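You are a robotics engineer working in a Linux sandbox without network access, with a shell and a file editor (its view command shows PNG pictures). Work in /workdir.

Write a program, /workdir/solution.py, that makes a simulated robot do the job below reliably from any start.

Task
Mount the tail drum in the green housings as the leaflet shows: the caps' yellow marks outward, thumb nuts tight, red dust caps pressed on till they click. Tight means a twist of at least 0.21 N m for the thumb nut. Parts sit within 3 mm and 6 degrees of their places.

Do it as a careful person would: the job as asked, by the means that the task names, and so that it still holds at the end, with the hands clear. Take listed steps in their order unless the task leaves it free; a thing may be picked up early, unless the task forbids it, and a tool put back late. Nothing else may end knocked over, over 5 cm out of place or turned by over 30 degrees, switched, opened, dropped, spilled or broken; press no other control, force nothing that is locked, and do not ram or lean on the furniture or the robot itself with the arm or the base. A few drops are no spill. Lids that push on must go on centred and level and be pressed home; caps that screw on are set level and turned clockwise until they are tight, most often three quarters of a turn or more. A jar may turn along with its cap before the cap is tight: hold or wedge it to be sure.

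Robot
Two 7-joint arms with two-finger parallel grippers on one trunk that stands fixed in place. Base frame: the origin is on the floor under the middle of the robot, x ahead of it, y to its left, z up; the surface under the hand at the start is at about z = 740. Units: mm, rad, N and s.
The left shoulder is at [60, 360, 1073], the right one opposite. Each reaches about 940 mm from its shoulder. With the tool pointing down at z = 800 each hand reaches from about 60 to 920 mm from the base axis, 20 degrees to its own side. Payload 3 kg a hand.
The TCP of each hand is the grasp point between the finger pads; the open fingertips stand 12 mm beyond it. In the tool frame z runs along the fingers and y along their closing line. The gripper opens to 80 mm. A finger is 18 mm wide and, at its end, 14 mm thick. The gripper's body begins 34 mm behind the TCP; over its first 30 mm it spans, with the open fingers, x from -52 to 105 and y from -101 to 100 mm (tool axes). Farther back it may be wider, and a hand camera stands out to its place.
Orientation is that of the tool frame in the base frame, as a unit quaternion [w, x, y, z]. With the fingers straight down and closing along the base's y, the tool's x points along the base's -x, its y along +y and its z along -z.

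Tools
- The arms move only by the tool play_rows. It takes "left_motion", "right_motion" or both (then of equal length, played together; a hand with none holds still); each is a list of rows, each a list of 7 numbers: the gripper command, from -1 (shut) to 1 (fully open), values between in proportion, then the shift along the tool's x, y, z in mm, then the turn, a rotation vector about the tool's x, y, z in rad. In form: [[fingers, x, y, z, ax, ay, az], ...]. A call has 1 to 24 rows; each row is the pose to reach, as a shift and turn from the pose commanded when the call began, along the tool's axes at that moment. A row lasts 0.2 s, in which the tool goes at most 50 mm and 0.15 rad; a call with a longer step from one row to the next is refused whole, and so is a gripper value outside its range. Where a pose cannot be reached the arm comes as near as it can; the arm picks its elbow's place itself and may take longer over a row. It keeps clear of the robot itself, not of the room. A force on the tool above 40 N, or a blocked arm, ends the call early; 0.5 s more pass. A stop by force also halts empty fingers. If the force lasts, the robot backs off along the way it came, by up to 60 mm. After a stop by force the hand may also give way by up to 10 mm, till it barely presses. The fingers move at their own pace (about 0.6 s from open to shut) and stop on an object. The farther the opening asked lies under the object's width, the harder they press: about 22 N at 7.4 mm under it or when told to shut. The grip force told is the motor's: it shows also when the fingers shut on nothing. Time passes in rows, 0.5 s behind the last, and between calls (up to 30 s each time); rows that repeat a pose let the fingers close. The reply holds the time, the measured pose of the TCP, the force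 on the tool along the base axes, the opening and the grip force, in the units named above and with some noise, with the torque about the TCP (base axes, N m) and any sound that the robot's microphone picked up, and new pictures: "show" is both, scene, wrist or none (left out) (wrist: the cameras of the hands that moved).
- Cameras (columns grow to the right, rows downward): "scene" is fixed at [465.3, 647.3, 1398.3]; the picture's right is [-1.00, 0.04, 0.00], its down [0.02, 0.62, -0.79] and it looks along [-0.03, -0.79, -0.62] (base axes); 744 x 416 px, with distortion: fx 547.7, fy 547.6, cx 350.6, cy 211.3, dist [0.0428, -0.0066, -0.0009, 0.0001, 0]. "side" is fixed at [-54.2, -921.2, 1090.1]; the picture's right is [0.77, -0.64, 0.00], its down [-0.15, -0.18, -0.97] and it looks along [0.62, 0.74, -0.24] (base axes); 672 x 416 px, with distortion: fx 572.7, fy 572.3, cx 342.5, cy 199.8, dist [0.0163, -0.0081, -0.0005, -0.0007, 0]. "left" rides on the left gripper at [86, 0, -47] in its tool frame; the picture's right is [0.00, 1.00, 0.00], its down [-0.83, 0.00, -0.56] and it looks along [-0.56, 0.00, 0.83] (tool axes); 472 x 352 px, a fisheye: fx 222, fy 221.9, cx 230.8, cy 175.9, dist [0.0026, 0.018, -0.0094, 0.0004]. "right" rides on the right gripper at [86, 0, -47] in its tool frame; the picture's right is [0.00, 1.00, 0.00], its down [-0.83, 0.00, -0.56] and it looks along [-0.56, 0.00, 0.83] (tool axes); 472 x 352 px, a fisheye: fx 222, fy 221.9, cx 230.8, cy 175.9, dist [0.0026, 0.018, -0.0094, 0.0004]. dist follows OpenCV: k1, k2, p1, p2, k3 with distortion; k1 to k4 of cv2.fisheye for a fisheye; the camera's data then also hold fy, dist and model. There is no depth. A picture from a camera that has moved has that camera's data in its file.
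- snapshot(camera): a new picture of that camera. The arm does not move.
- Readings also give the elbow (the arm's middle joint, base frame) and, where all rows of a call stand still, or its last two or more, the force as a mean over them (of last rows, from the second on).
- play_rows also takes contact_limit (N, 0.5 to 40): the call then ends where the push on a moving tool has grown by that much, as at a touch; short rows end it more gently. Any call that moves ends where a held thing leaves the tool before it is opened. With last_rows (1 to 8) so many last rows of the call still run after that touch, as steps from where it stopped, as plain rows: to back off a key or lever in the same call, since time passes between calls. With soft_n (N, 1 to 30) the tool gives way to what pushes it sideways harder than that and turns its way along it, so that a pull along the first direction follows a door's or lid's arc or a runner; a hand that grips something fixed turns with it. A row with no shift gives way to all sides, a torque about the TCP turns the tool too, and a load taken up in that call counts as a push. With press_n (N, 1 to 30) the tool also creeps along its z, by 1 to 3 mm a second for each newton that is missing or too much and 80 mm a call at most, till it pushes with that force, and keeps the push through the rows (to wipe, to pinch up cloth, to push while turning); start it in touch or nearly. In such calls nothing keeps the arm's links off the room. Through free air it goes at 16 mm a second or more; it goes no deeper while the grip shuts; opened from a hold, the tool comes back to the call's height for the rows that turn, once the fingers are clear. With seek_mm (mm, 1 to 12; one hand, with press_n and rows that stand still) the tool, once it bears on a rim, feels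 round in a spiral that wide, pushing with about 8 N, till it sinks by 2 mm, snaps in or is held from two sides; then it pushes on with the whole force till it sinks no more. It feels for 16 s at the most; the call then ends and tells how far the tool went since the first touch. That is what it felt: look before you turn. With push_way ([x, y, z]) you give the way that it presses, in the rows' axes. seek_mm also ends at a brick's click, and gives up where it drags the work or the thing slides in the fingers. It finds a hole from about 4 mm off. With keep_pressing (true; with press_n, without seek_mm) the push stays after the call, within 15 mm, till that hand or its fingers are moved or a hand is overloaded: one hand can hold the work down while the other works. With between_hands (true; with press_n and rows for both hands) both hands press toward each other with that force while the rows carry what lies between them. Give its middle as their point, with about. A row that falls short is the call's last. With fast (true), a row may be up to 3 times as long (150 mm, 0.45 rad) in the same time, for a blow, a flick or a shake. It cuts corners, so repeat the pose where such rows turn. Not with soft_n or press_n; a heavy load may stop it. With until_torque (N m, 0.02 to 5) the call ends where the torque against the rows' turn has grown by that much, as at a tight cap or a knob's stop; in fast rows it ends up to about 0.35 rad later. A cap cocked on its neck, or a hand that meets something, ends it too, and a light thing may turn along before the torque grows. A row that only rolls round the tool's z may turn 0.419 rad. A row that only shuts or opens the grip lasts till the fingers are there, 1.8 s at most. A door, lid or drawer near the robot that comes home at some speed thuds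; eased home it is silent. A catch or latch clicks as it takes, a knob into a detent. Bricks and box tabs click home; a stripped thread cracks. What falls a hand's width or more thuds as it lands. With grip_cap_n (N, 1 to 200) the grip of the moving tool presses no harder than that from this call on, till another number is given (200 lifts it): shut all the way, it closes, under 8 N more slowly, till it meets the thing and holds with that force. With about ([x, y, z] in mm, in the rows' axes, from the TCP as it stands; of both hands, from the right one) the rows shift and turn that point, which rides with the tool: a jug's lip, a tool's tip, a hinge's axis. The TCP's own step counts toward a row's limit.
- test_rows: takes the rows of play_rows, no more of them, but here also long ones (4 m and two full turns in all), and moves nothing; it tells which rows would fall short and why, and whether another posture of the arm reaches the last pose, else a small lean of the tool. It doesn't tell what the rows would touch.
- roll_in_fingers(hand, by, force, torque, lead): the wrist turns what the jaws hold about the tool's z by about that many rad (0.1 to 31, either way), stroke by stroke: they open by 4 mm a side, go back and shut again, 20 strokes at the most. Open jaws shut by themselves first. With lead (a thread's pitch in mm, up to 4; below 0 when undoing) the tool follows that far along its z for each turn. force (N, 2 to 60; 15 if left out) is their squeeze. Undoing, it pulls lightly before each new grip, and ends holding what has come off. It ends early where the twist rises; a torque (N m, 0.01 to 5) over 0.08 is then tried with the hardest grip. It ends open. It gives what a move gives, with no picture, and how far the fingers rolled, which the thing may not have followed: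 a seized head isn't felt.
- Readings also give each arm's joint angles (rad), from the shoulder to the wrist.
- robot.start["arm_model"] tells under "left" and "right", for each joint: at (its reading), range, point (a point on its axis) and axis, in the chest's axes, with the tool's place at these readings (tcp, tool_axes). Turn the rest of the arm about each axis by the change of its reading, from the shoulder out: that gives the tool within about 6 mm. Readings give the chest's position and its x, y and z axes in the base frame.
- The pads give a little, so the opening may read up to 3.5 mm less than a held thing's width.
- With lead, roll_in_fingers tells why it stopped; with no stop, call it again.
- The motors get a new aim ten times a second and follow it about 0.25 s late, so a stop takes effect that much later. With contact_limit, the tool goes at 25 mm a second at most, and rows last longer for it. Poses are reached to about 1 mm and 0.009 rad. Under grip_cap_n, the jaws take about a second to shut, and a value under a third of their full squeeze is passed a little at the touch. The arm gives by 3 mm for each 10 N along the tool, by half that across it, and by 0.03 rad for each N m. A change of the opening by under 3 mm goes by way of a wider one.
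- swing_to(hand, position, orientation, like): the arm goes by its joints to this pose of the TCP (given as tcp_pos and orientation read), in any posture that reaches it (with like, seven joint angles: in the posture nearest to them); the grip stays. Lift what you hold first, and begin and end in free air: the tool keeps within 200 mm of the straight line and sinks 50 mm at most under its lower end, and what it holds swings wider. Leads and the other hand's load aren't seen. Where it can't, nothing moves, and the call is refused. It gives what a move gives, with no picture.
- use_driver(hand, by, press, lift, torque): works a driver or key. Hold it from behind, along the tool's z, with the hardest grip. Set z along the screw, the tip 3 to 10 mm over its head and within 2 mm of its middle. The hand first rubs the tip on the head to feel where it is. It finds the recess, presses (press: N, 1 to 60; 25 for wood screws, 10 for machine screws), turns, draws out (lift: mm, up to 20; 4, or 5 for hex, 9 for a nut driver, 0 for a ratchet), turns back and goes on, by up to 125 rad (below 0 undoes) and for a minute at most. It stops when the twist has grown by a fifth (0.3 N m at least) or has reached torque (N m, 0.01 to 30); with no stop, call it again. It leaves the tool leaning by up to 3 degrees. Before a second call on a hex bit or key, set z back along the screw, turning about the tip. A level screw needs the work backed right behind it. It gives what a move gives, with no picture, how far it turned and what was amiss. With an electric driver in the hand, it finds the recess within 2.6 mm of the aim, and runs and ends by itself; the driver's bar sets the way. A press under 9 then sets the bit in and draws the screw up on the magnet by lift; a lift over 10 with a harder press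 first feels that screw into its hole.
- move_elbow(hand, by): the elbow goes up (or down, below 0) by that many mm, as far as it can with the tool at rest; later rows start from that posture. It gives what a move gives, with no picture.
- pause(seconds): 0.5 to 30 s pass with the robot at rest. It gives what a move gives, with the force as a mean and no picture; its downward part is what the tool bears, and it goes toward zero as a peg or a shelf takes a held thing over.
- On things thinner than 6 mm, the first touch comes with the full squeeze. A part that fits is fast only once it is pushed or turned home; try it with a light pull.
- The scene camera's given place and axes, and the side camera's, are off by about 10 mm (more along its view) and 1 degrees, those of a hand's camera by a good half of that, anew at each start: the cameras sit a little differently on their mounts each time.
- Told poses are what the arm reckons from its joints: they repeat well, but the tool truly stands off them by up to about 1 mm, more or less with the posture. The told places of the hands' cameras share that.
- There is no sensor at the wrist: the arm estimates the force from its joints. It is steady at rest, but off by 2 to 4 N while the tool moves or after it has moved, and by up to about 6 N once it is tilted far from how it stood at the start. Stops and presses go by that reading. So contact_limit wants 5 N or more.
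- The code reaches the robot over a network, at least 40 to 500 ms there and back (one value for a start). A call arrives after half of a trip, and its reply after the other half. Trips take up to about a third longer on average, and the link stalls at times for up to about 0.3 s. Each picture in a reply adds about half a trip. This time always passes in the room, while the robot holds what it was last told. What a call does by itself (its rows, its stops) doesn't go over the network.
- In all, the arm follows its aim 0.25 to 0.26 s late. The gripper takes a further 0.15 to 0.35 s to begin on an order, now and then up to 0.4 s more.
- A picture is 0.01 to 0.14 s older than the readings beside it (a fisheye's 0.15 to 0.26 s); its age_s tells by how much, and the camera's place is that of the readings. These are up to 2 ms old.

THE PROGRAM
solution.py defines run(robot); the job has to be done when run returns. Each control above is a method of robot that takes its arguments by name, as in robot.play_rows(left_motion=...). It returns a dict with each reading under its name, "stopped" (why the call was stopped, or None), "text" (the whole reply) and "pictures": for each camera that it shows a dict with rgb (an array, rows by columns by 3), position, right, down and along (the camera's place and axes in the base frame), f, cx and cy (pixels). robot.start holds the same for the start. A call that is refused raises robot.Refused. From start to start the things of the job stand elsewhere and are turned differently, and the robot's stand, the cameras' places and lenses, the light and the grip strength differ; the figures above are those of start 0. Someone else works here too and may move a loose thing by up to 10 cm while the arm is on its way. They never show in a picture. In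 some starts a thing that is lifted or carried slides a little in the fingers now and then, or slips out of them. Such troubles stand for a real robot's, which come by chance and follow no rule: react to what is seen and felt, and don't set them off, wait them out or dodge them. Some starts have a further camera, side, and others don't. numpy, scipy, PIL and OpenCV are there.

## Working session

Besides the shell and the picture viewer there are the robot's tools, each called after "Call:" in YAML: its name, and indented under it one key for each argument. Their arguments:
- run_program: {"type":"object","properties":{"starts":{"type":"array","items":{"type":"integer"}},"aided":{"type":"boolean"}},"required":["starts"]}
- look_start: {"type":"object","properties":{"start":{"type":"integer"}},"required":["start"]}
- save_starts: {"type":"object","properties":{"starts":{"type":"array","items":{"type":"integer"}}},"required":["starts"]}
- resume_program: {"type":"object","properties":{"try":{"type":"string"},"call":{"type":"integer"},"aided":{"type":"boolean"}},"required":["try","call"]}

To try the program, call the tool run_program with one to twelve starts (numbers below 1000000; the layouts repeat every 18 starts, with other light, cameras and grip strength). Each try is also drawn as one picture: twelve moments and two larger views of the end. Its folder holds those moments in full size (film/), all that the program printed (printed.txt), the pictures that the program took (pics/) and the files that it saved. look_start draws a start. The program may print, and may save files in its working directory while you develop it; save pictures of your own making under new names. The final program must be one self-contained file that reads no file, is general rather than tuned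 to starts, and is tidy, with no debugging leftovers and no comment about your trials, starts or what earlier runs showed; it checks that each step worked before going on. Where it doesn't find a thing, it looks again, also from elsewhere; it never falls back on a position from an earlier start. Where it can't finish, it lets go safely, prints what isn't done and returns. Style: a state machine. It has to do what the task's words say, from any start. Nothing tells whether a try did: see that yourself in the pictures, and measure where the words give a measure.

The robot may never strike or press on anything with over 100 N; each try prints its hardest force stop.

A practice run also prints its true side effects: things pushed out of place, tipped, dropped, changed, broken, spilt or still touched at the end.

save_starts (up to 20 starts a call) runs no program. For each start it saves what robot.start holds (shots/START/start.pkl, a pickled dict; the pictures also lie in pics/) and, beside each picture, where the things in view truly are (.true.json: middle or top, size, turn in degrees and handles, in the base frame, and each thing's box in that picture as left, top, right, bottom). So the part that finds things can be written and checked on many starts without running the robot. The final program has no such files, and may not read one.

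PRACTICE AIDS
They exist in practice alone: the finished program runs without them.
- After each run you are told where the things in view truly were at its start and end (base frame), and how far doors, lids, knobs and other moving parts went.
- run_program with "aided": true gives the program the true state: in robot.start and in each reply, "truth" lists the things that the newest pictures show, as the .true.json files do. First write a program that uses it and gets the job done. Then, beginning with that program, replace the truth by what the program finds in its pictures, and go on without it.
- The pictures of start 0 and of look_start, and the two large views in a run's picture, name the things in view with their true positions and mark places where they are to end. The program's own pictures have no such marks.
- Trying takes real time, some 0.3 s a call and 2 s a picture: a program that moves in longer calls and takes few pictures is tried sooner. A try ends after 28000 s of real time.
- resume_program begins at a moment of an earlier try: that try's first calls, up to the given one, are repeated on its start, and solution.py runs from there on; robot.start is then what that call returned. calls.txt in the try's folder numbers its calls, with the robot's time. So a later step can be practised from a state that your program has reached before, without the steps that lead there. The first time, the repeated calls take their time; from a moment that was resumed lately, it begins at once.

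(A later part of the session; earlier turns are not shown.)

View /workdir/runs/024_start0/film.png

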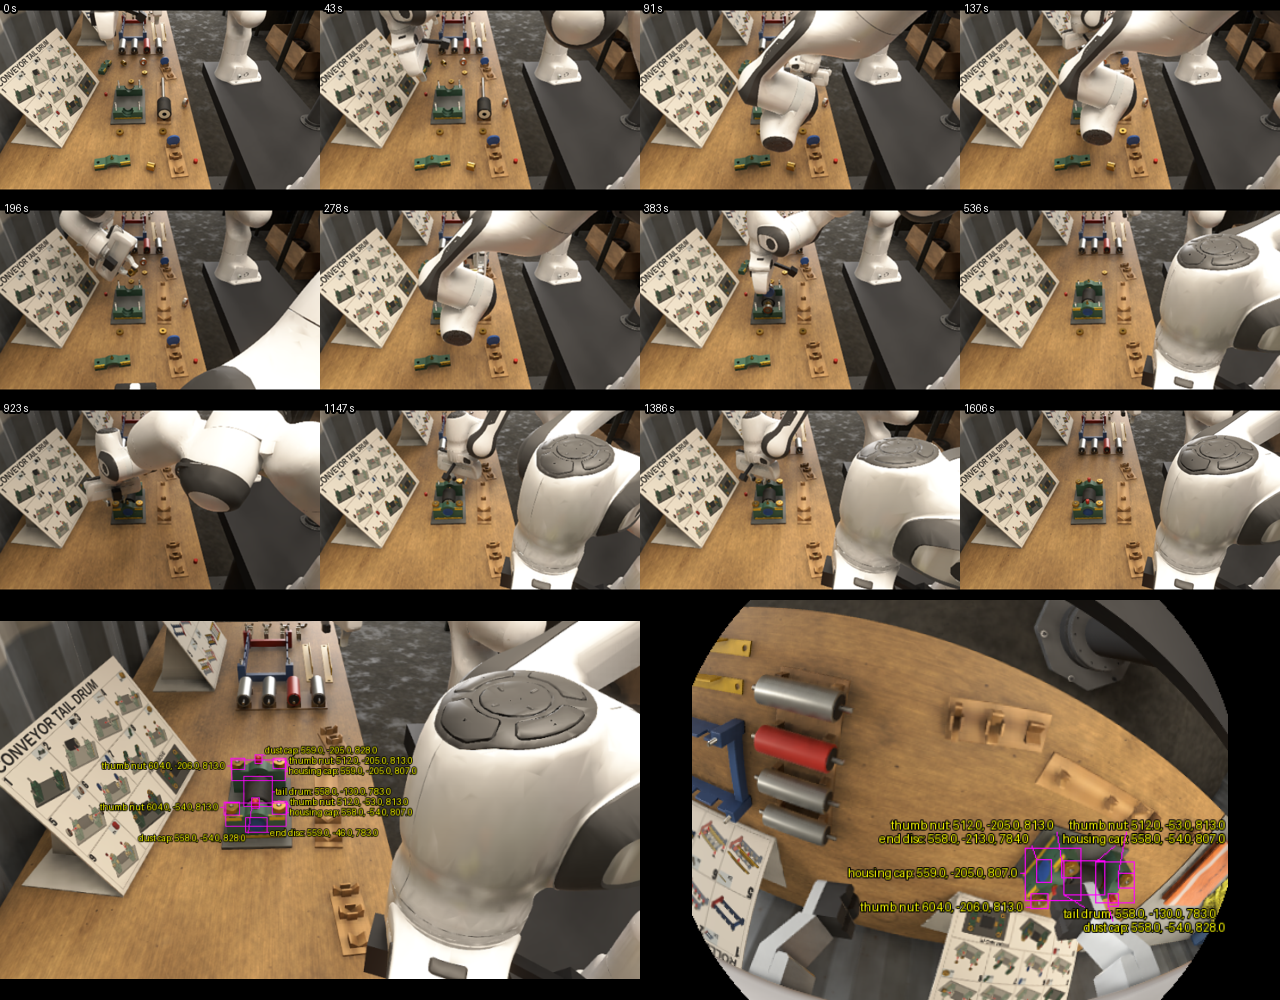

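```bash
cd /workdir; cp -r src src_bak4; grep -v '^ *$' runs/024_start0/printed.txt | awk '/STATE NUTS/{f=1} f' | grep -v '^   base\|^   hold' | cut -c1-230 | head -120
```

```text
STATE NUTS t531 call 225 j [[0.0, -0.6, -0.3], [0.1, 0.3, 0.2]]
pick left nut cost 0.0 True [588.02  34.9  747.33] moved [ 0.86  0.97 -0.09] merit 0.54 w 27.4 [-0.06  0.    6.94] t548
   [235 t556] play_rows stopped in row 5 (left hand): TOUCH []
   lowered nut 6.6
   find v108 left near nut [-1.03  0.49  7.08] 0.73
   find v108 left near nut [-0.9   0.5   6.98] 0.73
   find v108 left near nut None 0.37
   [240 t635] roll_in_fingers  ['fingers rolled: 20.246', 'strokes: 7']
   find v109 left near nut None 0.14
   find v109 left near nut [-0.89 -0.06  2.94] 0.63
   find v109 left near nut [-0.9   0.08  2.86] 0.63
   [242 t637] play_rows stopped in row 1 (left hand): TOUCH []
   [243 t702] roll_in_fingers  ['fingers rolled: 15.882', 'strokes: 6']
   find v110 left near nut None 0.17
   find v110 left near nut None 0.15
   find v110 left near nut [-1.78 -0.44 -0.17] 0.78
   [246 t731] roll_in_fingers the twist at the wrist rose to the torque asked for ['fingers rolled: 1.955', 'strokes: 3']
   find v111 left near nut None 0.23
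   find v111 left near nut [0.34 0.56 0.73] 0.66
   find v111 left near nut [-0.32  0.34  0.04] 0.71
   [248 t749] roll_in_fingers  ['fingers rolled: 2.007', 'strokes: 3']
STATE NUTS t751 call 249 j [[-0.0, 0.6, 0.8], [-0.1, -0.6, -0.1]]
pick left nut cost 0.0 True [425.52  36.73 747.43] moved [ 0.4   0.43 -0.05] merit 0.57 w 27.4 [-0.74  0.    7.19] t766
   [261 t777] play_rows stopped in row 5 (left hand): TOUCH []
   lowered nut 7.9
   find v116 left far nut [-0.89  0.81  7.27] 0.63
   find v116 left far nut [-0.65  0.82  7.08] 0.63
   find v116 left far nut None 0.35
   [266 t856] roll_in_fingers  ['fingers rolled: 20.246', 'strokes: 7']
   find v117 left far nut None 0.15
   find v117 left far nut [-0.46 -0.25  2.9 ] 0.64
   find v117 left far nut [-0.5  -0.04  2.79] 0.64
   [268 t858] play_rows stopped in row 1 (left hand): TOUCH []
   [269 t923] roll_in_fingers  ['fingers rolled: 15.533', 'strokes: 6']
   find v118 left far nut None 0.20
   find v118 left far nut None 0.15
   find v118 left far nut [-0.44 -0.28  0.12] 0.74
   [272 t954] roll_in_fingers the twist at the wrist rose to the torque asked for ['fingers rolled: 2.967', 'strokes: 3']
   find v119 left far nut None 0.24
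   find v119 left far nut None 0.23
   find v119 left far nut [ 0.04  0.37 -0.52] 0.75
   [274 t970] roll_in_fingers  ['fingers rolled: 2.007', 'strokes: 2']
STATE NUTS t972 call 275 j [[0.0, 0.8, 0.8], [-0.1, -0.6, -0.1]]
pick right nut cost 0.0 True [ 491.27 -379.55  747.3 ] moved [ 0.02  1.32 -0.04] merit 0.64 w 27.0 [ 0.57 -0.    7.98] t992
   [286 t999] play_rows stopped in row 5 (right hand): TOUCH []
   lowered nut 7.3
   find v124 right near nut [-0.75 -0.16  6.47] 0.64
   find v124 right near nut [-0.54 -0.05  6.19] 0.71
   find v124 right near nut None 0.40
   [291 t1078] roll_in_fingers  ['fingers rolled: 17.802', 'strokes: 7']
   find v125 right near nut None 0.23
   find v125 right near nut [-0.6  -0.31  3.12] 0.68
   find v125 right near nut None 0.22
   [293 t1080] play_rows stopped in row 1 (right hand): TOUCH []
   [294 t1147] roll_in_fingers  ['fingers rolled: 15.708', 'strokes: 6']
   find v126 right near nut None 0.32
   find v126 right near nut None 0.27
   find v126 right near nut [-0.7   0.85  0.46] 0.76
   [297 t1191] roll_in_fingers  ['fingers rolled: 6.301', 'strokes: 5']
   find v127 right near nut None 0.27
   find v127 right near nut None 0.20
   find v127 right near nut [-1.48  1.1  -0.1 ] 0.71
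   [299 t1193] play_rows stopped in row 1 (right hand): TOUCH []
   [300 t1206] roll_in_fingers the twist at the wrist rose to the torque asked for ['fingers rolled: 0.035', 'strokes: 2']
   find v128 right near nut None 0.25
   find v128 right near nut None 0.20
   find v128 right near nut [-1.21  1.41  0.29] 0.71
   [302 t1232] roll_in_fingers  ['fingers rolled: 2.007', 'strokes: 3']
   [303 t1233] play_rows stopped in row 2 (right hand): the force on the tool passed its limit at 40 N (the readings are from after the stop) []
TROUBLE While fitting and tightening the thumb nuts: a move was stopped in row 2 (right hand): the force on the tool passed its limit at 40 N (the readings are from after the stop); the commanded pose is now the measured one. t123
   truth drum(559,-130,783|-90,8) shaft(559,-129,783|90,163) spacer(559,-181,783|90,170) bearing(559,-59,784|-90,174) disc(559,-46,783|90,5) cap(558,-54,807|90,0) spacer(559,-79,783|90,172) bearing(559,-201,784|90,174) disc(559,-2
STATE RECOVER t1233 call 303 j [[-0.8, -0.7, 0.5], [0.8, 0.3, -0.5]]
stock [ 558.26 -129.37  784.03] nut(556,-301,747)0.66 dust cap(325,173,748)0.65 dust cap(668,-207,747)0.63
STATE NUTS t1246 call 308 j [[-0.4, 0.5, 1.2], [0.6, -0.2, -0.9]]
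   find v137 right near nut None 0.32
   find v137 right near nut [ 0.03 -0.78  0.08] 0.83
   find v137 right near nut [ 0.06 -0.77  0.05] 0.82
   [313 t1273] roll_in_fingers the twist at the wrist rose to the torque asked for ['fingers rolled: 0.035', 'strokes: 2']
   find v138 right near nut None 0.25
   find v138 right near nut None 0.21
   find v138 right near nut [-0.23 -0.27 -0.19] 0.79
   [315 t1282] roll_in_fingers  ['fingers rolled: 2.007', 'strokes: 2']
STATE NUTS t1284 call 316 j [[-2.3, 1.2, 2.1], [1.0, 0.2, -0.7]]
pick right nut cost 0.0 True [ 557.43 -300.89  747.59] moved [1.25 0.73 0.06] merit 0.68 w 27.4 [0.14 0.   9.09] t1297
   [327 t1306] play_rows stopped in row 3 (right hand): TOUCH []
   [328 t1308] play_rows stopped in row 2 (right hand): it sank and bears again, or is held from two sides ['the right tool went since the first touch: [-0.6, -0.3, -6.9]']
   lowered nut 6.7
   find v143 right far nut [-0.68 -0.37  6.92] 0.69
   find v143 right far nut [-0.53 -0.35  6.81] 0.69
   find v143 right far nut None 0.37
   [333 t1386] roll_in_fingers  ['fingers rolled: 17.802', 'strokes: 7']
   find v144 right far nut None 0.20
   find v144 right far nut [ 0.2  -1.48  3.55] 0.65
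   find v144 right far nut None 0.27
   [336 t1454] roll_in_fingers  ['fingers rolled: 15.708', 'strokes: 6']
   find v145 right far nut None 0.14
   find v145 right far nut [0.82 0.18 1.38] 0.70
   find v145 right far nut [0.79 0.07 1.29] 0.71
   [338 t1456] play_rows stopped in row 1 (right hand): TOUCH []
   [339 t1495] roll_in_fingers the twist at the wrist rose to the torque asked for ['fingers rolled: 4.904', 'strokes: 4']
   find v146 right far nut None 0.31
   find v146 right far nut None 0.21
   find v146 right far nut [-0.78 -1.02 -0.51] 0.67
   [341 t1504] roll_in_fingers  ['fingers rolled: 2.007', 'strokes: 2']
STATE DUST_CAPS t1506 call 342 j [[-2.3, 1.2, 2.1], [0.7, 0.3, -0.4]]
pick left dust cap cost 0.2 True [327.01 172.83 747.9 ] moved [ 1.33 -0.27 -0.13] merit 0.61 w 13.3 [-1.27 -0.    6.02] t1524
   [355 t1536] play_rows  ['heard: snap']
   lowered dust cap 0.0
   find v151 left dust cap [-0.08 -1.47  0.28] 0.73
STATE DUST_CAPS t1542 call 358 j [[0.3, 0.6, 0.4], [0.4, -0.8, -0.7]]
pick right dust cap cost 9.8 True [ 670.68 -206.3   747.87] moved [ 2.18  0.97 -0.05] merit 0.65 w 13.3 [0.19 0.   7.08] t1560
   [371 t1571] play_rows stopped in row 4 (right hand): TOUCH ['heard: snap']
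   lowered dust cap -0.2
   find v156 right dust cap [0.11 1.49 0.03] 0.66
STATE INSPECT t1577 call 374 j [[-0.3, -0.6, 0.1], [0.8, 0.3, -0.5]]
   find v157 left dust cap [-0.05  0.16 -0.21] 0.72
   find v158 left near nut [ 0.18  1.1  -0.31] 0.77
   find v159 left far nut [ 0.22  0.86 -0.53] 0.69
   find v160 right near nut [-0.   -0.21 -0.08] 0.80
   find v161 right dust cap [0.24 1.16 0.5 ] 0.67
```

```bash
cd /workdir; ls runs/024_start0 | head -30 | tr '\n' ' '; grep -n '^ *30[0-4]\b' runs/024_start0/calls.txt | cut -c1-600; head -c 600 runs/024_start0/calls.txt; for s in 0 3 5 6 15; do echo == $s; grep '^STATE' runs/024_start$s/printed.txt | sed 's/STATE //; s/call [0-9]* j //' | tr -d ' ' | tr '\n' ' '; echo; done
```

```text
calls.txt ck_106.pkl ck_130.pkl ck_14.pkl ck_143.pkl ck_166.pkl ck_187.pkl ck_203.pkl ck_225.pkl ck_23.pkl ck_249.pkl ck_275.pkl ck_303.pkl ck_308.pkl ck_316.pkl ck_342.pkl ck_358.pkl ck_374.pkl ck_382.pkl ck_40.pkl ck_62.pkl ck_82.pkl film film.png log.pkl pics printed.txt solution.py 300:300 1205.9 s roll_in_fingers
301:301 1206.3 s snapshot
302:302 1232.1 s roll_in_fingers
303:303 1233.4 s play_rows
304:304 1235.0 s play_rows
1 2.5 s play_rows
2 6.3 s play_rows
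3 8.4 s play_rows
4 12.2 s play_rows
5 14.5 s play_rows
6 18.4 s play_rows
7 20.6 s play_rows
8 24.5 s play_rows
9 26.6 s play_rows
10 36.2 s play_rows
11 37.5 s play_rows
12 40.0 s play_rows
13 42.9 s play_rows
14 45.5 s play_rows
15 57.8 s play_rows
16 58.1 s test_rows
17 62.5 s play_rows
18 63.8 s play_rows
19 67.8 s play_rows
20 69.6 s play_rows
21 71.3 s play_rows
22 77.0 s play_rows
23 79.6 s play_rows
24 81.2 s play_rows
25 81.5 s test_rows
26 85.4 s play_rows
27 86.7 s play_rows
28 90.6 s play_rows
29 92.4 s play_rows
30 94.1 s play_rows
31 100.3 s p== 0
SURVEYt0[[0.5,0.3,0.1],[-0.1,-0.5,0.0]] DRUMt46[[0.4,0.1,0.3],[-0.4,-0.2,0.2]] SHAFTt80[[-0.1,0.3,0.5],[-0.3,-0.6,0.1]] RINGSt120[[-0.1,0.3,0.5],[-0.1,0.1,0.3]] RINGSt168[[-0.1,0.3,0.5],[0.1,0.1,0.1]] RINGSt219[[-0.1,0.3,0.5],[-0.1,0.4,0.2]] RINGSt278[[-0.1,0.3,0.5],[0.0,0.1,0.2]] SEATt326[[-0.1,0.3,0.5],[-0.1,0.4,0.3]] DISCSt352[[0.6,0.7,0.2],[-0.4,-0.6,0.1]] DISCSt399[[0.5,0.6,0.1],[-0.4,-0.6,0.1]] CAPSt443[[-0.0,-0.6,-0.3],[-0.1,0.3,0.4]] CAPSt476[[0.6,0.5,0.1],[-0.3,-0.6,0.0]] NUTSt531[[0.0,-0.6,-0.3],[0.1,0.3,0.2]] NUTSt751[[-0.0,0.6,0.8],[-0.1,-0.6,-0.1]] NUTSt972[[0.0,0.8,0.8],[-0.1,-0.6,-0.1]] RECOVERt1233[[-0.8,-0.7,0.5],[0.8,0.3,-0.5]] NUTSt1246[[-0.4,0.5,1.2],[0.6,-0.2,-0.9]] NUTSt1284[[-2.3,1.2,2.1],[1.0,0.2,-0.7]] DUST_CAPSt1506[[-2.3,1.2,2.1],[0.7,0.3,-0.4]] DUST_CAPSt1542[[0.3,0.6,0.4],[0.4,-0.8,-0.7]] INSPECTt1577[[-0.3,-0.6,0.1],[0.8,0.3,-0.5]] FINISHt1600[[-0.3,-0.6,0.1],[0.8,0.3,-0.5]] 
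== 3
SURVEYt0[[0.1,-0.3,0.1],[0.4,-0.2,0.1]] DRUMt39[[0.2,-0.3,0.3],[0.3,-0.5,-0.1]] RECOVERt128[[-0.2,-0.6,-0.0],[0.1,0.8,0.1]] DRUMt141[[0.1,-0.2,0.3],[0.4,-0.3,-0.2]] RECOVERt198[[-0.2,-0.1,0.2],[0.2,-0.7,-0.5]] DRUMt209[[0.0,-0.5,0.4],[0.4,-0.6,-0.1]] RECOVERt269[[-0.3,0.2,0.3],[0.2,-0.7,-0.5]] DRUMt280[[-0.0,-0.4,0.5],[0.3,-0.4,-0.1]] SHAFTt385[[0.1,0.3,0.3],[0.1,-0.7,-0.4]] RINGSt423[[0.1,0.3,0.3],[0.6,0.1,-0.4]] RINGSt466[[0.1,0.3,0.3],[0.6,0.1,-0.5]] RINGSt498[[0.1,0.3,0.3],[0.5,0.4,-0.4]] RINGSt533[[0.1,0.3,0.3],[0.9,0.1,-0.7]] RINGSt587[[0.4,0.2,0.3],[0.9,0.2,-0.9]] RECOVERt589[[0.4,0.2,0.3],[0.4,0.8,-0.8]] RINGSt602[[0.2,-0.1,0.1],[2.1,0.8,-2.0]] RINGSt694[[0.5,0.2,0.2],[1.7,-1.0,-1.7]] RECOVERt696[[0.5,0.2,0.2],[2.0,-1.2,-2.2]] RINGSt710[[0.3,-0.1,0.1],[0.8,-0.7,-0.6]] RINGSt774[[0.5,0.2,0.2],[1.5,-1.6,-1.8]] RECOVERt776[[0.5,0.2,0.2],[1.5,-1.5,-1.9]] RINGSt789[[0.3,-0.1,0.0],[1.1,-0.6,-0.9]] RINGSt860[[0.5,0.2,0.2],[1.6,-1.5,-1.7]] RECOVERt862[[0.5,0.2,0.2],[1.6,-1.5,-1.9]] RINGSt875[[0.3,-0.1,0.0],[2.2,0.6,-2.1]] RINGSt938[[0.5,0.2,0.1],[1.6,-1.4,-1.7]] FINISHt940[[0.5,0.2,0.1],[1.6,-1.4,-2.0]] 
== 5
SURVEYt0[[0.3,-0.1,0.1],[0.1,-0.1,0.1]] DRUMt38[[0.3,-0.1,0.2],[-0.0,-0.3,0.1]] SHAFTt141[[0.1,0.3,0.3],[-1.1,-0.8,0.8]] RINGSt177[[0.1,0.3,0.3],[-1.0,0.3,1.2]] RINGSt218[[0.0,0.3,0.3],[-1.0,0.3,1.2]] RINGSt308[[0.0,0.3,0.3],[-0.7,0.6,0.9]] RINGSt344[[0.0,0.3,0.3],[-0.7,0.1,0.9]] SEATt385[[0.0,0.3,0.3],[-0.1,0.4,0.3]] DISCSt405[[0.4,0.5,0.2],[-0.4,-0.6,0.1]] DISCSt446[[0.3,0.4,0.1],[-0.4,-0.6,0.1]] CAPSt486[[-0.0,-0.6,-0.2],[0.1,0.5,0.4]] CAPSt540[[0.7,0.4,-0.2],[-0.3,-0.6,0.0]] NUTSt581[[0.2,-0.7,-0.5],[0.5,0.4,0.1]] NUTSt841[[0.2,-0.7,-0.5],[0.8,0.5,0.0]] NUTSt1152[[0.6,-0.9,-0.9],[0.7,0.7,-0.0]] NUTSt1476[[0.5,-0.8,-0.8],[1.2,0.3,-0.6]] DUST_CAPSt1720[[0.6,-0.9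,-0.8],[2.6,-1.0,-1.9]] DUST_CAPSt1748[[1.4,0.6,-1.0],[0.9,-1.3,-1.1]] INSPECTt1774[[2.2,0.8,-2.5],[2.5,-1.1,-1.8]] FINISHt1794[[0.6,-0.9,-0.8],[2.5,-1.1,-1.8]] 
== 6
SURVEYt0[[0.1,-0.4,0.1],[0.5,-0.3,0.2]] DRUMt40[[0.1,-0.4,0.3],[0.4,-0.4,-0.1]] SHAFTt128[[-0.2,0.4,0.6],[0.2,-0.7,-0.5]] SHAFTt165[[-0.2,0.4,0.6],[0.6,-0.0,-0.3]] RINGSt181[[-0.2,0.4,0.6],[0.5,0.1,-0.3]] RINGSt232[[-0.2,0.3,0.6],[0.5,0.1,-0.3]] RINGSt269[[-0.2,0.3,0.6],[0.5,0.4,-0.3]] RINGSt305[[-0.2,0.4,0.6],[0.8,0.1,-0.6]] RINGSt348[[-0.2,0.4,0.6],[0.6,0.5,-0.5]] RINGSt368[[-0.2,0.4,0.6],[0.6,0.5,-0.5]] RINGSt388[[-0.2,0.4,0.6],[0.6,0.5,-0.5]] RINGSt409[[-0.2,0.4,0.6],[0.6,0.5,-0.5]] RINGSt429[[-0.2,0.4,0.6],[0.6,0.5,-0.5]] RINGSt449[[-0.2,0.4,0.6],[0.6,0.5,-0.5]] RECOVERt469[[-0.2,0.4,0.6],[0.6,0.5,-0.5]] RINGSt484[[-0.5,0.3,0.4],[0.3,-0.3,-0.1]] RINGSt510[[-0.2,0.4,0.6],[0.6,0.5,-0.5]] RINGSt530[[-0.2,0.4,0.6],[0.6,0.5,-0.5]] RINGSt551[[-0.2,0.4,0.6],[0.6,0.5,-0.4]] RINGSt571[[-0.2,0.4,0.6],[0.6,0.5,-0.5]] RINGSt592[[-0.2,0.4,0.6],[0.5,0.5,-0.4]] RINGSt612[[-0.2,0.3,0.6],[0.5,0.5,-0.4]] RECOVERt632[[-0.2,0.3,0.6],[0.6,0.5,-0.4]] RINGSt647[[-0.4,0.3,0.4],[0.3,-0.6,-0.0]] RINGSt673[[-0.2,0.4,0.6],[0.8,0.6,-0.7]] RINGSt694[[-0.2,0.4,0.6],[0.8,0.6,-0.7]] RINGSt714[[-0.2,0.4,0.6],[0.8,0.6,-0.7]] RINGSt734[[-0.2,0.4,0.6],[0.8,0.6,-0.8]] RINGSt754[[-0.2,0.4,0.6],[0.8,0.6,-0.8]] RINGSt774[[-0.2,0.4,0.6],[0.8,0.6,-0.7]] RECOVERt794[[-0.2,0.4,0.6],[0.8,0.6,-0.8]] RINGSt809[[-0.5,0.3,0.4],[0.5,-0.5,-0.3]] RINGSt835[[-0.2,0.4,0.6],[2.4,-0.7,-2.1]] RINGSt855[[-0.2,0.4,0.6],[2.4,-0.7,-2.1]] RINGSt875[[-0.2,0.4,0.6],[2.4,-0.7,-2.1]] RINGSt895[[-0.2,0.4,0.6],[2.4,-0.7,-2.1]] RINGSt916[[-0.2,0.4,0.6],[2.4,-0.7,-2.1]] RINGSt936[[-0.2,0.4,0.6],[2.4,-0.7,-2.1]] RECOVERt956[[-0.2,0.4,0.6],[2.4,-0.7,-2.1]] RINGSt971[[-0.5,0.3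,0.4],[2.0,1.0,-1.9]] RINGSt998[[-0.2,0.4,0.6],[2.4,-0.7,-2.2]] RINGSt1019[[-0.2,0.4,0.6],[2.4,-0.7,-2.2]] RINGSt1039[[-0.2,0.4,0.6],[2.4,-0.7,-2.2]] RINGSt1059[[-0.2,0.4,0.6],[2.4,-0.7,-2.2]] RINGSt1080[[-0.2,0.4,0.6],[2.4,-0.7,-2.2]] RINGSt1100[[-0.2,0.4,0.6],[2.4,-0.7,-2.2]] FINISHt1121[[-0.2,0.3,0.6],[2.4,-0.7,-2.2]] 
== 15
SURVEYt0[[0.2,-0.1,0.1],[0.2,-0.0,0.1]] DRUMt40[[0.2,-0.3,0.3],[0.2,-0.4,0.0]] SHAFTt127[[-0.4,0.4,0.8],[0.0,-0.6,-0.3]] RINGSt166[[-0.4,0.4,0.8],[0.4,0.1,-0.2]] RINGSt207[[-0.4,0.4,0.8],[0.5,0.1,-0.3]] RINGSt239[[-0.4,0.4,0.8],[0.4,0.4,-0.3]] RINGSt271[[-0.4,0.4,0.8],[1.1,0.1,-0.9]] RINGSt343[[-0.4,0.4,0.8],[0.6,0.5,-0.5]] SEATt365[[-0.4,0.4,0.8],[0.6,0.5,-0.5]] DISCSt388[[0.0,0.4,0.5],[0.2,-0.7,-0.5]] DISCSt423[[-0.3,0.3,0.7],[0.2,-0.7,-0.5]] CAPSt464[[-0.6,-0.6,0.3],[0.8,0.4,-0.1]] CAPSt496[[-0.6,-0.6,0.2],[0.5,0.7,0.4]] NUTSt571[[-2.4,1.0,2.2],[0.4,0.4,0.3]] NUTSt792[[-1.0,0.4,1.4],[-0.1,-0.6,-0.2]] RECOVERt801[[-1.2,1.7,1.8],[-0.1,-0.6,-0.3]] NUTSt806[[-1.2,1.7,1.8],[0.0,-0.4,-0.0]] RECOVERt816[[-1.2,1.7,1.8],[-0.1,-0.6,-0.2]] NUTSt821[[-1.2,1.7,1.8],[0.1,-0.5,0.0]] RECOVERt828[[-1.2,1.7,1.8],[-0.1,-0.6,-0.2]] NUTSt832[[-1.2,1.7,1.8],[0.1,-0.4,0.0]] RECOVERt836[[-1.2,1.7,1.8],[0.1,-0.4,0.0]] NUTSt840[[-1.2,1.7,1.8],[0.1,-0.2,0.1]] FINISHt843[[-1.2,1.7,1.8],[0.1,-0.2,0.1]] 
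```

```bash
cd /workdir; for s in 5 15; do echo == $s; grep -v '^ *$' runs/024_start$s/printed.txt | grep '^pick\|^FERRY\|^AGAIN\|^UNREACH\|^MISS' | sed 's/hand would fall short: row[ 0-9,]*//' | cut -c1-135; done
```

```text
== 5
pick left spacer cost 5.9 True [416.74 200.81 753.03] moved [1.17 0.46 0.08] merit 0.54 w 25.0 [-2.02 -0.    6.41] t63
FERRY put down spacer [ 347.83 -225.72  753.6 ]
pick right spacer cost 2.8 True [ 688.04 -183.29  752.95] moved [1.12 0.65 0.04] merit 0.47 w 25.4 [2.23 0.   3.55] t92
FERRY put down spacer [ 650.12 -381.27  764.03]
pick right bearing cost 1.1 True [ 353.85 -387.22  759.88] moved [-0.4   0.38 -0.05] merit 0.47 w 14.0 [-2.93  0.    7.08] t112
FERRY put down bearing [ 719.81 -381.82  760.35]
pick left drum cost 0.1 True [531.96 255.08 768.06] moved [0.88 0.5  0.1 ] merit 0.63 w 55.8 [0.4  0.   1.06] t136
pick right shaft cost 0.0 True [369.75 -44.89 767.8 ] moved [ 0.89  0.71 -0.09] merit 0.57 w 15.2 [-0.58 -0.    2.75] t154
pick right spacer cost 0.4 True [ 347.04 -224.    753.6 ] moved [-0.8   1.72  0.  ] merit 0.50 w 25.4 [0.14 0.   1.07] t198
AGAIN spacer [ 650.12 -381.27  764.03] -> (array([ 650.48, -381.58,  752.99]), array([-0.7 ,  0.72,  0.  ]), 0.57)
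pick right spacer cost 1.0 False [ 650.48 -381.58  752.99] moved [  0.36  -0.3  -11.04] merit 0.57 w 35.1 None t232
pick right spacer cost 1.0 False [ 650.6  -381.09  752.99] moved [ 0.12  0.48 -0.  ] merit 0.60 w 35.1 None t244
UNREACHABLE right [ 650.6  -381.09  824.5 ] right (row 13: joint 7 at its end (1 is at the shoulder); short by 0.0 mm and 1.117 rad; an
pick right spacer cost 1.1 False [ 650.6  -381.09  752.99] moved [0. 0. 0.] merit 0.60 w 35.1 None t244
pick right spacer cost 0.4 True [ 650.19 -380.53  752.92] moved [-0.41  0.56 -0.07] merit 0.45 w 25.4 [-1.28  0.    3.57] t256
FERRY put down spacer [ 504.27 -369.56  756.93]
AGAIN spacer [ 504.27 -369.56  756.93] -> (array([ 501.22, -370.17,  753.01]), array([-0.25,  0.97,  0.  ]), 0.59)
pick right spacer cost 1.0 False [ 501.22 -370.17  753.01] moved [-3.05 -0.62 -3.92] merit 0.59 w 35.5 None t275
pick right spacer cost 1.1 True [ 500.87 -371.08  752.97] moved [-0.35 -0.91 -0.04] merit 0.59 w 25.0 [-0.55 -0.    2.22] t288
pick right bearing cost 0.6 True [ 718.53 -383.1   760.31] moved [-1.29 -1.28 -0.04] merit 0.31 w 39.4 [ 0.43 -0.   -0.38] t323
pick right bearing cost 2.2 True [456.26 109.8  759.8 ] moved [ 0.74  0.04 -0.03] merit 0.31 w 39.4 [ 1.08  0.   -0.19] t365
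pick left disc cost 0.3 True [410.53 244.35 779.71] moved [ 1.46  0.03 -0.18] merit 0.72 w 7.4 [ 0.04  0.   26.59] t433
pick right disc cost 0.3 True [ 418.51 -296.58  779.69] moved [-0.64  1.06 -0.11] merit 0.74 w 7.4 [ 0.25  0.   26.3 ] t472
AGAIN cap [642.12 216.28 739.95] -> (array([640.18, 217.08, 739.64]), array([0., 0., 1.]), 0.63)
pick left cap cost 0.3 False [640.18 217.08 739.64] moved [-1.94  0.8  -0.31] merit 0.63 w 41.3 None t499
pick left cap cost 0.1 True [640.38 217.13 739.42] moved [ 0.2   0.05 -0.22] merit 0.64 w 32.0 [ 1.05 -0.   28.55] t510
AGAIN cap [ 528.53 -197.59  739.9 ] -> (array([ 526.01, -196.71,  739.79]), array([-0.,  0.,  1.]), 0.62)
pick right cap cost 0.0 False [ 526.01 -196.71  739.79] moved [-2.52  0.89 -0.11] merit 0.62 w 41.3 None t551
pick right cap cost 0.0 True [ 526.03 -196.14  739.39] moved [ 0.02  0.57 -0.4 ] merit 0.62 w 32.0 [-1.23 -0.   28.44] t562
pick right nut cost 0.7 True [ 611.51 -255.83  747.49] moved [-0.36  0.08  0.14] merit 0.62 w 26.9 [-0.54 -0.    9.  ] t593
pick left nut cost 1.5 False [348.5 376.6 747.7] moved [1.74 0.18 0.08] merit 0.50 w 37.1 None t852
pick left nut cost 1.5 False [347.2  376.23 747.75] moved [-1.3  -0.37  0.05] merit 0.56 w 37.1 None t859
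pick right nut cost 2.3 True [ 690.06 -113.94  747.32] moved [ 0.43 -0.24 -0.05] merit 0.63 w 26.9 [-0.46  0.    8.61] t874
pick left nut cost 3.0 False [347.41 376.12 747.68] moved [ 0.2  -0.11 -0.07] merit 0.79 w 37.1 None t1165
UNREACHABLE left [347.41 376.12 826.18] left (row 13: the arm would meet the robot's body; short by 0.0 mm and 1.239 rad; another postu
pick left nut cost 3.8 False [347.41 376.12 747.68] moved [0. 0. 0.] merit 0.79 w 37.1 None t1165
pick left nut cost 3.9 False [347.53 376.54 747.56] moved [ 0.12  0.43 -0.12] merit 0.64 w 37.1 None t1174
pick left nut cost 3.9 False [347.27 377.39 747.5 ] moved [-0.25  0.84 -0.06] merit 0.66 w 37.1 None t1182
pick left nut cost 4.4 False [347.19 376.5  747.54] moved [-0.09 -0.88  0.04] merit 0.63 w 37.1 None t1192
pick left nut cost 2.1 True [672.21   7.2  747.37] moved [0.97 0.99 0.07] merit 0.52 w 26.9 [-2.51 -0.   11.26] t1209
FERRY put down nut [ 347.54 -225.26  747.6 ]
pick right nut cost 0.0 True [ 347.51 -226.83  747.57] moved [-0.03 -1.57 -0.03] merit 0.78 w 26.9 [-0.86 -0.    8.82] t1239
pick left nut cost 2.9 True [347.75 376.66 747.56] moved [0.56 0.15 0.02] merit 0.53 w 26.9 [-1.49  0.    8.56] t1492
FERRY put down nut [ 444.14 -128.99  747.31]
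pick right nut cost 0.0 True [ 443.59 -130.18  747.26] moved [-0.55 -1.19 -0.06] merit 0.79 w 27.3 [-0.54 -0.    8.54] t1518
pick left dust cap cost 0.2 True [483.7  221.54 747.95] moved [ 1.4   0.32 -0.17] merit 0.65 w 13.3 [ 0.39 -0.    6.27] t1734
pick right dust cap cost 0.0 True [ 623.49 -178.41  747.72] moved [ 0.33  0.77 -0.16] merit 0.61 w 12.9 [-1.23  0.    7.19] t1762
== 15
pick left spacer cost 1.0 True [282.67 303.58 753.04] moved [ 0.89 -0.31  0.04] merit 0.41 w 25.2 [-1.56  0.    4.23] t62
FERRY put down spacer [ 501.1  -257.59  753.3 ]
pick left bearing cost 1.3 True [480.24 290.27 759.88] moved [ 0.41 -0.39 -0.05] merit 0.47 w 39.2 [ 1.45 -0.   -0.14] t92
FERRY put down bearing [ 429.22 -233.19  760.71]
pick left drum cost 0.0 True [550.31 320.91 767.83] moved [ 0.46 -0.66 -0.12] merit 0.62 w 55.4 [0.21 0.   1.53] t120
pick right shaft cost 0.0 True [335.62  -2.42 767.76] moved [ 0.93  1.01 -0.13] merit 0.59 w 15.1 [ 0.8  -0.    2.32] t141
pick right spacer cost 0.0 True [ 502.53 -258.61  753.23] moved [ 1.42 -1.02 -0.07] merit 0.45 w 24.8 [ 0.36 -0.    1.22] t188
pick right spacer cost 1.7 True [ 458.28 -296.04  752.95] moved [-0.09  1.09  0.04] merit 0.54 w 24.8 [ 0.41 -0.    7.11] t220
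pick right bearing cost 0.4 True [ 461.11 -172.17  759.99] moved [1.42 0.37 0.07] merit 0.43 w 39.2 [-0.19  0.   -0.26] t252
UNREACHABLE right [ 429.22 -233.19  830.71] right (row 17: joint 5, 6 at its end (1 is at the shoulder); short by 1.0 mm and 0.279 rad;
pick right bearing cost 1.1 False [ 429.22 -233.19  760.71] moved [0. 0. 0.] merit 1.00 w 49.0 None t278
pick right bearing cost 0.7 True [ 429.47 -235.12  760.61] moved [ 0.25 -1.93 -0.1 ] merit 0.47 w 39.2 [-0.34 -0.    0.37] t291
FERRY put down bearing [ 536.55 -329.07  760.12]
AGAIN bearing [ 536.55 -329.07  760.12] -> (array([ 540.8 , -334.88,  759.96]), array([-0.81, -0.58,  0.  ]), 0.42)
pick right bearing cost 1.0 False [ 540.8  -334.88  759.96] moved [ 4.25 -5.81 -0.16] merit 0.42 w 49.0 None t307
pick right bearing cost 1.4 False [ 541.32 -334.72  759.99] moved [0.52 0.16 0.03] merit 0.42 w 49.0 None t316
pick right bearing cost 3.8 True [ 540.89 -334.97  759.96] moved [-0.43 -0.25 -0.03] merit 0.43 w 39.2 [0.67 0.   5.38] t327
MISS bearing 1
pick left disc cost 0.3 True [371.29 252.38 779.64] moved [ 1.46 -0.04  0.08] merit 0.77 w 6.8 [-0.39  0.   26.1 ] t410
pick right disc cost 0.2 True [ 350.3  -256.04  779.8 ] moved [ 0.04 -0.21 -0.1 ] merit 0.82 w 6.8 [-0.2   0.   27.25] t448
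pick right cap cost 0.8 True [ 620.7  -237.02  739.68] moved [ 0.33  0.4  -0.36] merit 0.64 w 32.0 [-1.12 -0.   28.32] t475
pick left cap cost 1.7 True [573.2  231.14 739.83] moved [ 0.49  0.03 -0.23] merit 0.67 w 32.0 [-12.37  -0.    29.47] t512
FERRY put down cap [ 477.22 -256.87  739.72]
pick right cap cost 0.5 True [ 477.22 -256.67  739.73] moved [0.01 0.2  0.01] merit 0.66 w 32.0 [-1.7   0.   28.11] t545
pick left nut cost 0.0 True [444.88 264.62 747.42] moved [ 0.39 -0.31  0.01] merit 0.48 w 27.0 [ 0.35 -0.    7.68] t586
UNREACHABLE left [ 611.48 -144.7   825.97] left (row 3: joint 2, 7 at its end (1 is at the shoulder); short by 7.0 mm and 0.07 rad; ano
pick left nut cost 0.0 False [ 611.48 -144.7   747.47] moved [0. 0. 0.] merit 0.51 w 0.0 None t794
UNREACHABLE left [ 611.48 -144.7   825.97] left (row 6: joint 2, 7 at its end (1 is at the shoulder); short by 9.0 mm and 0.087 rad; an
pick left nut cost 0.1 False [ 611.48 -144.7   747.47] moved [0. 0. 0.] merit 0.51 w 0.0 None t794
UNREACHABLE left [ 611.48 -144.7   825.97] left (row 3: joint 2, 7 at its end (1 is at the shoulder); short by 5.0 mm and 0.07 rad; ano
pick left nut cost 0.2 False [ 611.48 -144.7   747.47] moved [0. 0. 0.] merit 0.51 w 0.0 None t794
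UNREACHABLE left [ 611.48 -144.7   825.97] left (row 6: joint 7 at its end (1 is at the shoulder); short by 9.0 mm and 0.052 rad; anoth
pick left nut cost 0.6 False [ 611.48 -144.7   747.47] moved [0. 0. 0.] merit 0.51 w 0.0 None t794
UNREACHABLE left [ 611.48 -144.7   825.97] left (row 4: joint 7 at its end (1 is at the shoulder); short by 16.0 mm and 0.244 rad; anot
pick left nut cost 0.7 False [ 611.48 -144.7   747.47] moved [0. 0. 0.] merit 0.51 w 0.0 None t794
UNREACHABLE left [338.36 467.08 825.93] left (row 1: joint 2, 7 at its end (1 is at the shoulder); short by 22.0 mm and 0.14 rad; anoth
pick left nut cost 0.7 False [338.36 467.08 747.43] moved [0. 0. 0.] merit 0.57 w 37.1 None t811
UNREACHABLE left [338.36 467.08 825.93] left (row 1: joint 2, 7 at its end (1 is at the shoulder); short by 38.0 mm and 0.122 rad; anot
pick left nut cost 1.0 False [338.36 467.08 747.43] moved [0. 0. 0.] merit 0.57 w 37.1 None t811
UNREACHABLE left [338.36 467.08 825.93] left (row 1: joint 2, 7 at its end (1 is at the shoulder); short by 15.0 mm and 0.122 rad; anot
pick left nut cost 1.7 False [338.36 467.08 747.43] moved [0. 0. 0.] merit 0.57 w 37.1 None t811
UNREACHABLE left [338.36 467.08 825.93] left (row 1: joint 2, 7 at its end (1 is at the shoulder); short by 12.0 mm and 0.14 rad; anoth
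pick left nut cost 2.2 False [338.36 467.08 747.43] moved [0. 0. 0.] merit 0.57 w 37.1 None t811
UNREACHABLE left [339.19 466.66 825.92] left (row 1: joint 2, 7 at its end (1 is at the shoulder); short by 31.0 mm and 0.017 rad; anot
pick left nut cost 2.5 False [339.19 466.66 747.42] moved [0. 0. 0.] merit 0.60 w 37.1 None t825
UNREACHABLE left [339.19 466.66 825.92] left (row 5: the arm would meet the robot's body; short by 30.0 mm and 0.087 rad; another postu
pick left nut cost 3.1 False [339.19 466.66 747.42] moved [0. 0. 0.] merit 0.60 w 37.1 None t825
```

```bash
cd /workdir; grep -v '^ *$' runs/024_start5/printed.txt | awk '/^pick right spacer cost 2.8/{f=1} /^pick left drum/{f=0} /^pick right spacer cost 0.4 True \[ 347/{f=1} /^pick right bearing cost 0.6/{f=0} f' | cut -c1-200; echo; grep -v '^ *$' runs/024_start5/printed.txt | grep -B3 'pick left nut.*False' | cut -c1-160 | grep -v find
```

```text
pick right spacer cost 2.8 True [ 688.04 -183.29  752.95] moved [1.12 0.65 0.04] merit 0.47 w 25.4 [2.23 0.   3.55] t92
   hold v31 spacer  [2.23 0.   3.55] firm [ 0.02 -0.01  0.17] free [-0.12 -0.    0.27] ax [ 0.  0. -0.] 0.48
   [38 t98] play_rows stopped in row 2 (right hand): TOUCH []
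FERRY put down spacer [ 650.12 -381.27  764.03]
pick right bearing cost 1.1 True [ 353.85 -387.22  759.88] moved [-0.4   0.38 -0.05] merit 0.47 w 14.0 [-2.93  0.    7.08] t112
   hold v34 bearing  [-2.93  0.    7.08] firm [-0.07  0.05 -0.1 ] free [-0.08  0.03 -0.1 ] ax [-0.   -0.    0.02] 0.61
FERRY put down bearing [ 719.81 -381.82  760.35]
pick right spacer cost 0.4 True [ 347.04 -224.    753.6 ] moved [-0.8   1.72  0.  ] merit 0.50 w 25.4 [0.14 0.   1.07] t198
   hold v50 spacer  [0.14 0.   1.07] firm [ 0.19 -0.08  0.08] free [ 0.4  -0.09 -0.08] ax [0.   0.01 0.22] 0.70
   hold v51 spacer  [0.14 0.   1.07] firm [ 0.13 -0.03  0.09] free [ 0.44  0.03 -0.09] ax [ 0.   -0.    0.12] 0.66
   aim mismatch [-0.99 -0.43  0.84]
   tip v53 True 0.98@-1
   rings {('spacer', -1): -51.0}
STATE RINGS t218 call 99 j [[0.0, 0.3, 0.3], [-1.0, 0.3, 1.2]]
   near v54 0.0 shaft -8.0
AGAIN spacer [ 650.12 -381.27  764.03] -> (array([ 650.48, -381.58,  752.99]), array([-0.7 ,  0.72,  0.  ]), 0.57)
pick right spacer cost 1.0 False [ 650.48 -381.58  752.99] moved [  0.36  -0.3  -11.04] merit 0.57 w 35.1 None t232
   [109 t242] play_rows stopped in row 14 (right hand): TOUCH []
pick right spacer cost 1.0 False [ 650.6  -381.09  752.99] moved [ 0.12  0.48 -0.  ] merit 0.60 w 35.1 None t244
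UNREACHABLE right [ 650.6  -381.09  824.5 ] right hand would fall short: row 13, 14 (row 13: joint 7 at its end (1 is at the shoulder); short by 0.0 mm and 1.117 rad; another posture of the arm reache
pick right spacer cost 1.1 False [ 650.6  -381.09  752.99] moved [0. 0. 0.] merit 0.60 w 35.1 None t244
pick right spacer cost 0.4 True [ 650.19 -380.53  752.92] moved [-0.41  0.56 -0.07] merit 0.45 w 25.4 [-1.28  0.    3.57] t256
   hold v62 spacer  [-1.28  0.    3.57] firm [0.01 0.11 0.1 ] free [-0.15  0.12  0.2 ] ax [-0.01 -0.   -0.01] 0.55
   [120 t262] play_rows stopped in row 3 (right hand): TOUCH []
FERRY put down spacer [ 504.27 -369.56  756.93]
AGAIN spacer [ 504.27 -369.56  756.93] -> (array([ 501.22, -370.17,  753.01]), array([-0.25,  0.97,  0.  ]), 0.59)
pick right spacer cost 1.0 False [ 501.22 -370.17  753.01] moved [-3.05 -0.62 -3.92] merit 0.59 w 35.5 None t275
pick right spacer cost 1.1 True [ 500.87 -371.08  752.97] moved [-0.35 -0.91 -0.04] merit 0.59 w 25.0 [-0.55 -0.    2.22] t288
   hold v69 spacer  [-0.55 -0.    2.22] firm [-0.19 -0.01 -0.1 ] free [-0.41 -0.05  0.01] ax [ 0.   -0.01 -0.07] 0.66
   hold v70 spacer  [-0.55 -0.    2.22] firm [-0.17 -0.04 -0.05] free [-0.46 -0.08  0.1 ] ax [ 0.   -0.   -0.07] 0.68
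   aim mismatch [-1.12 -0.66  0.67]
   tip v72 True 0.99@0
   rings {('spacer', -1): -51.0, ('spacer', 1): 51.0}
STATE RINGS t308 call 143 j [[0.0, 0.3, 0.3], [-0.7, 0.6, 0.9]]
   near v73 0.25 shaft -8.0

   [308 t839] roll_in_fingers  ['fingers rolled: 2.007', 'strokes: 2']
STATE NUTS t841 call 309 j [[0.2, -0.7, -0.5], [0.8, 0.5, 0.0]]
   [314 t851] play_rows  ["left hand out of reach, approached as far as the arm can: row 3 (row 3: the arm would meet the robot's body; short by 5.0 mm and 0.0 
pick left nut cost 1.5 False [348.5 376.6 747.7] moved [1.74 0.18 0.08] merit 0.50 w 37.1 None t852
   [319 t858] play_rows  ["left hand out of reach, approached as far as the arm can: row 3 (row 3: the arm would meet the robot's body; short by 5.0 mm and 0.0 
pick left nut cost 1.5 False [347.2  376.23 747.75] moved [-1.3  -0.37  0.05] merit 0.56 w 37.1 None t859
--
   [352 t1150] roll_in_fingers  ['fingers rolled: 2.007', 'strokes: 3']
STATE NUTS t1152 call 353 j [[0.6, -0.9, -0.9], [0.7, 0.7, -0.0]]
   [358 t1164] play_rows  ["left hand out of reach, approached as far as the arm can: row 3 (row 3: the arm would meet the robot's body; short by 5.0 mm and 0.0
pick left nut cost 3.0 False [347.41 376.12 747.68] moved [ 0.2  -0.11 -0.07] merit 0.79 w 37.1 None t1165
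UNREACHABLE left [347.41 376.12 826.18] left hand would fall short: row 13, 14, 15, 16, 17, 18 (row 13: the arm would meet the robot's body; short by 0.0 mm and
pick left nut cost 3.8 False [347.41 376.12 747.68] moved [0. 0. 0.] merit 0.79 w 37.1 None t1165
   [364 t1173] play_rows  ["left hand out of reach, approached as far as the arm can: row 3 (row 3: the arm would meet the robot's body; short by 6.0 mm and 0.0
pick left nut cost 3.9 False [347.53 376.54 747.56] moved [ 0.12  0.43 -0.12] merit 0.64 w 37.1 None t1174
   [369 t1182] play_rows  ['left hand out of reach, approached as far as the arm can: row 4 (row 4: joint 4 at its end (1 is at the shoulder); short by 6.0 mm a
pick left nut cost 3.9 False [347.27 377.39 747.5 ] moved [-0.25  0.84 -0.06] merit 0.66 w 37.1 None t1182
   [374 t1191] play_rows  ["left hand out of reach, approached as far as the arm can: row 4 (row 4: the arm would meet the robot's body; short by 6.0 mm and 0.0
pick left nut cost 4.4 False [347.19 376.5  747.54] moved [-0.09 -0.88  0.04] merit 0.63 w 37.1 None t1192
```

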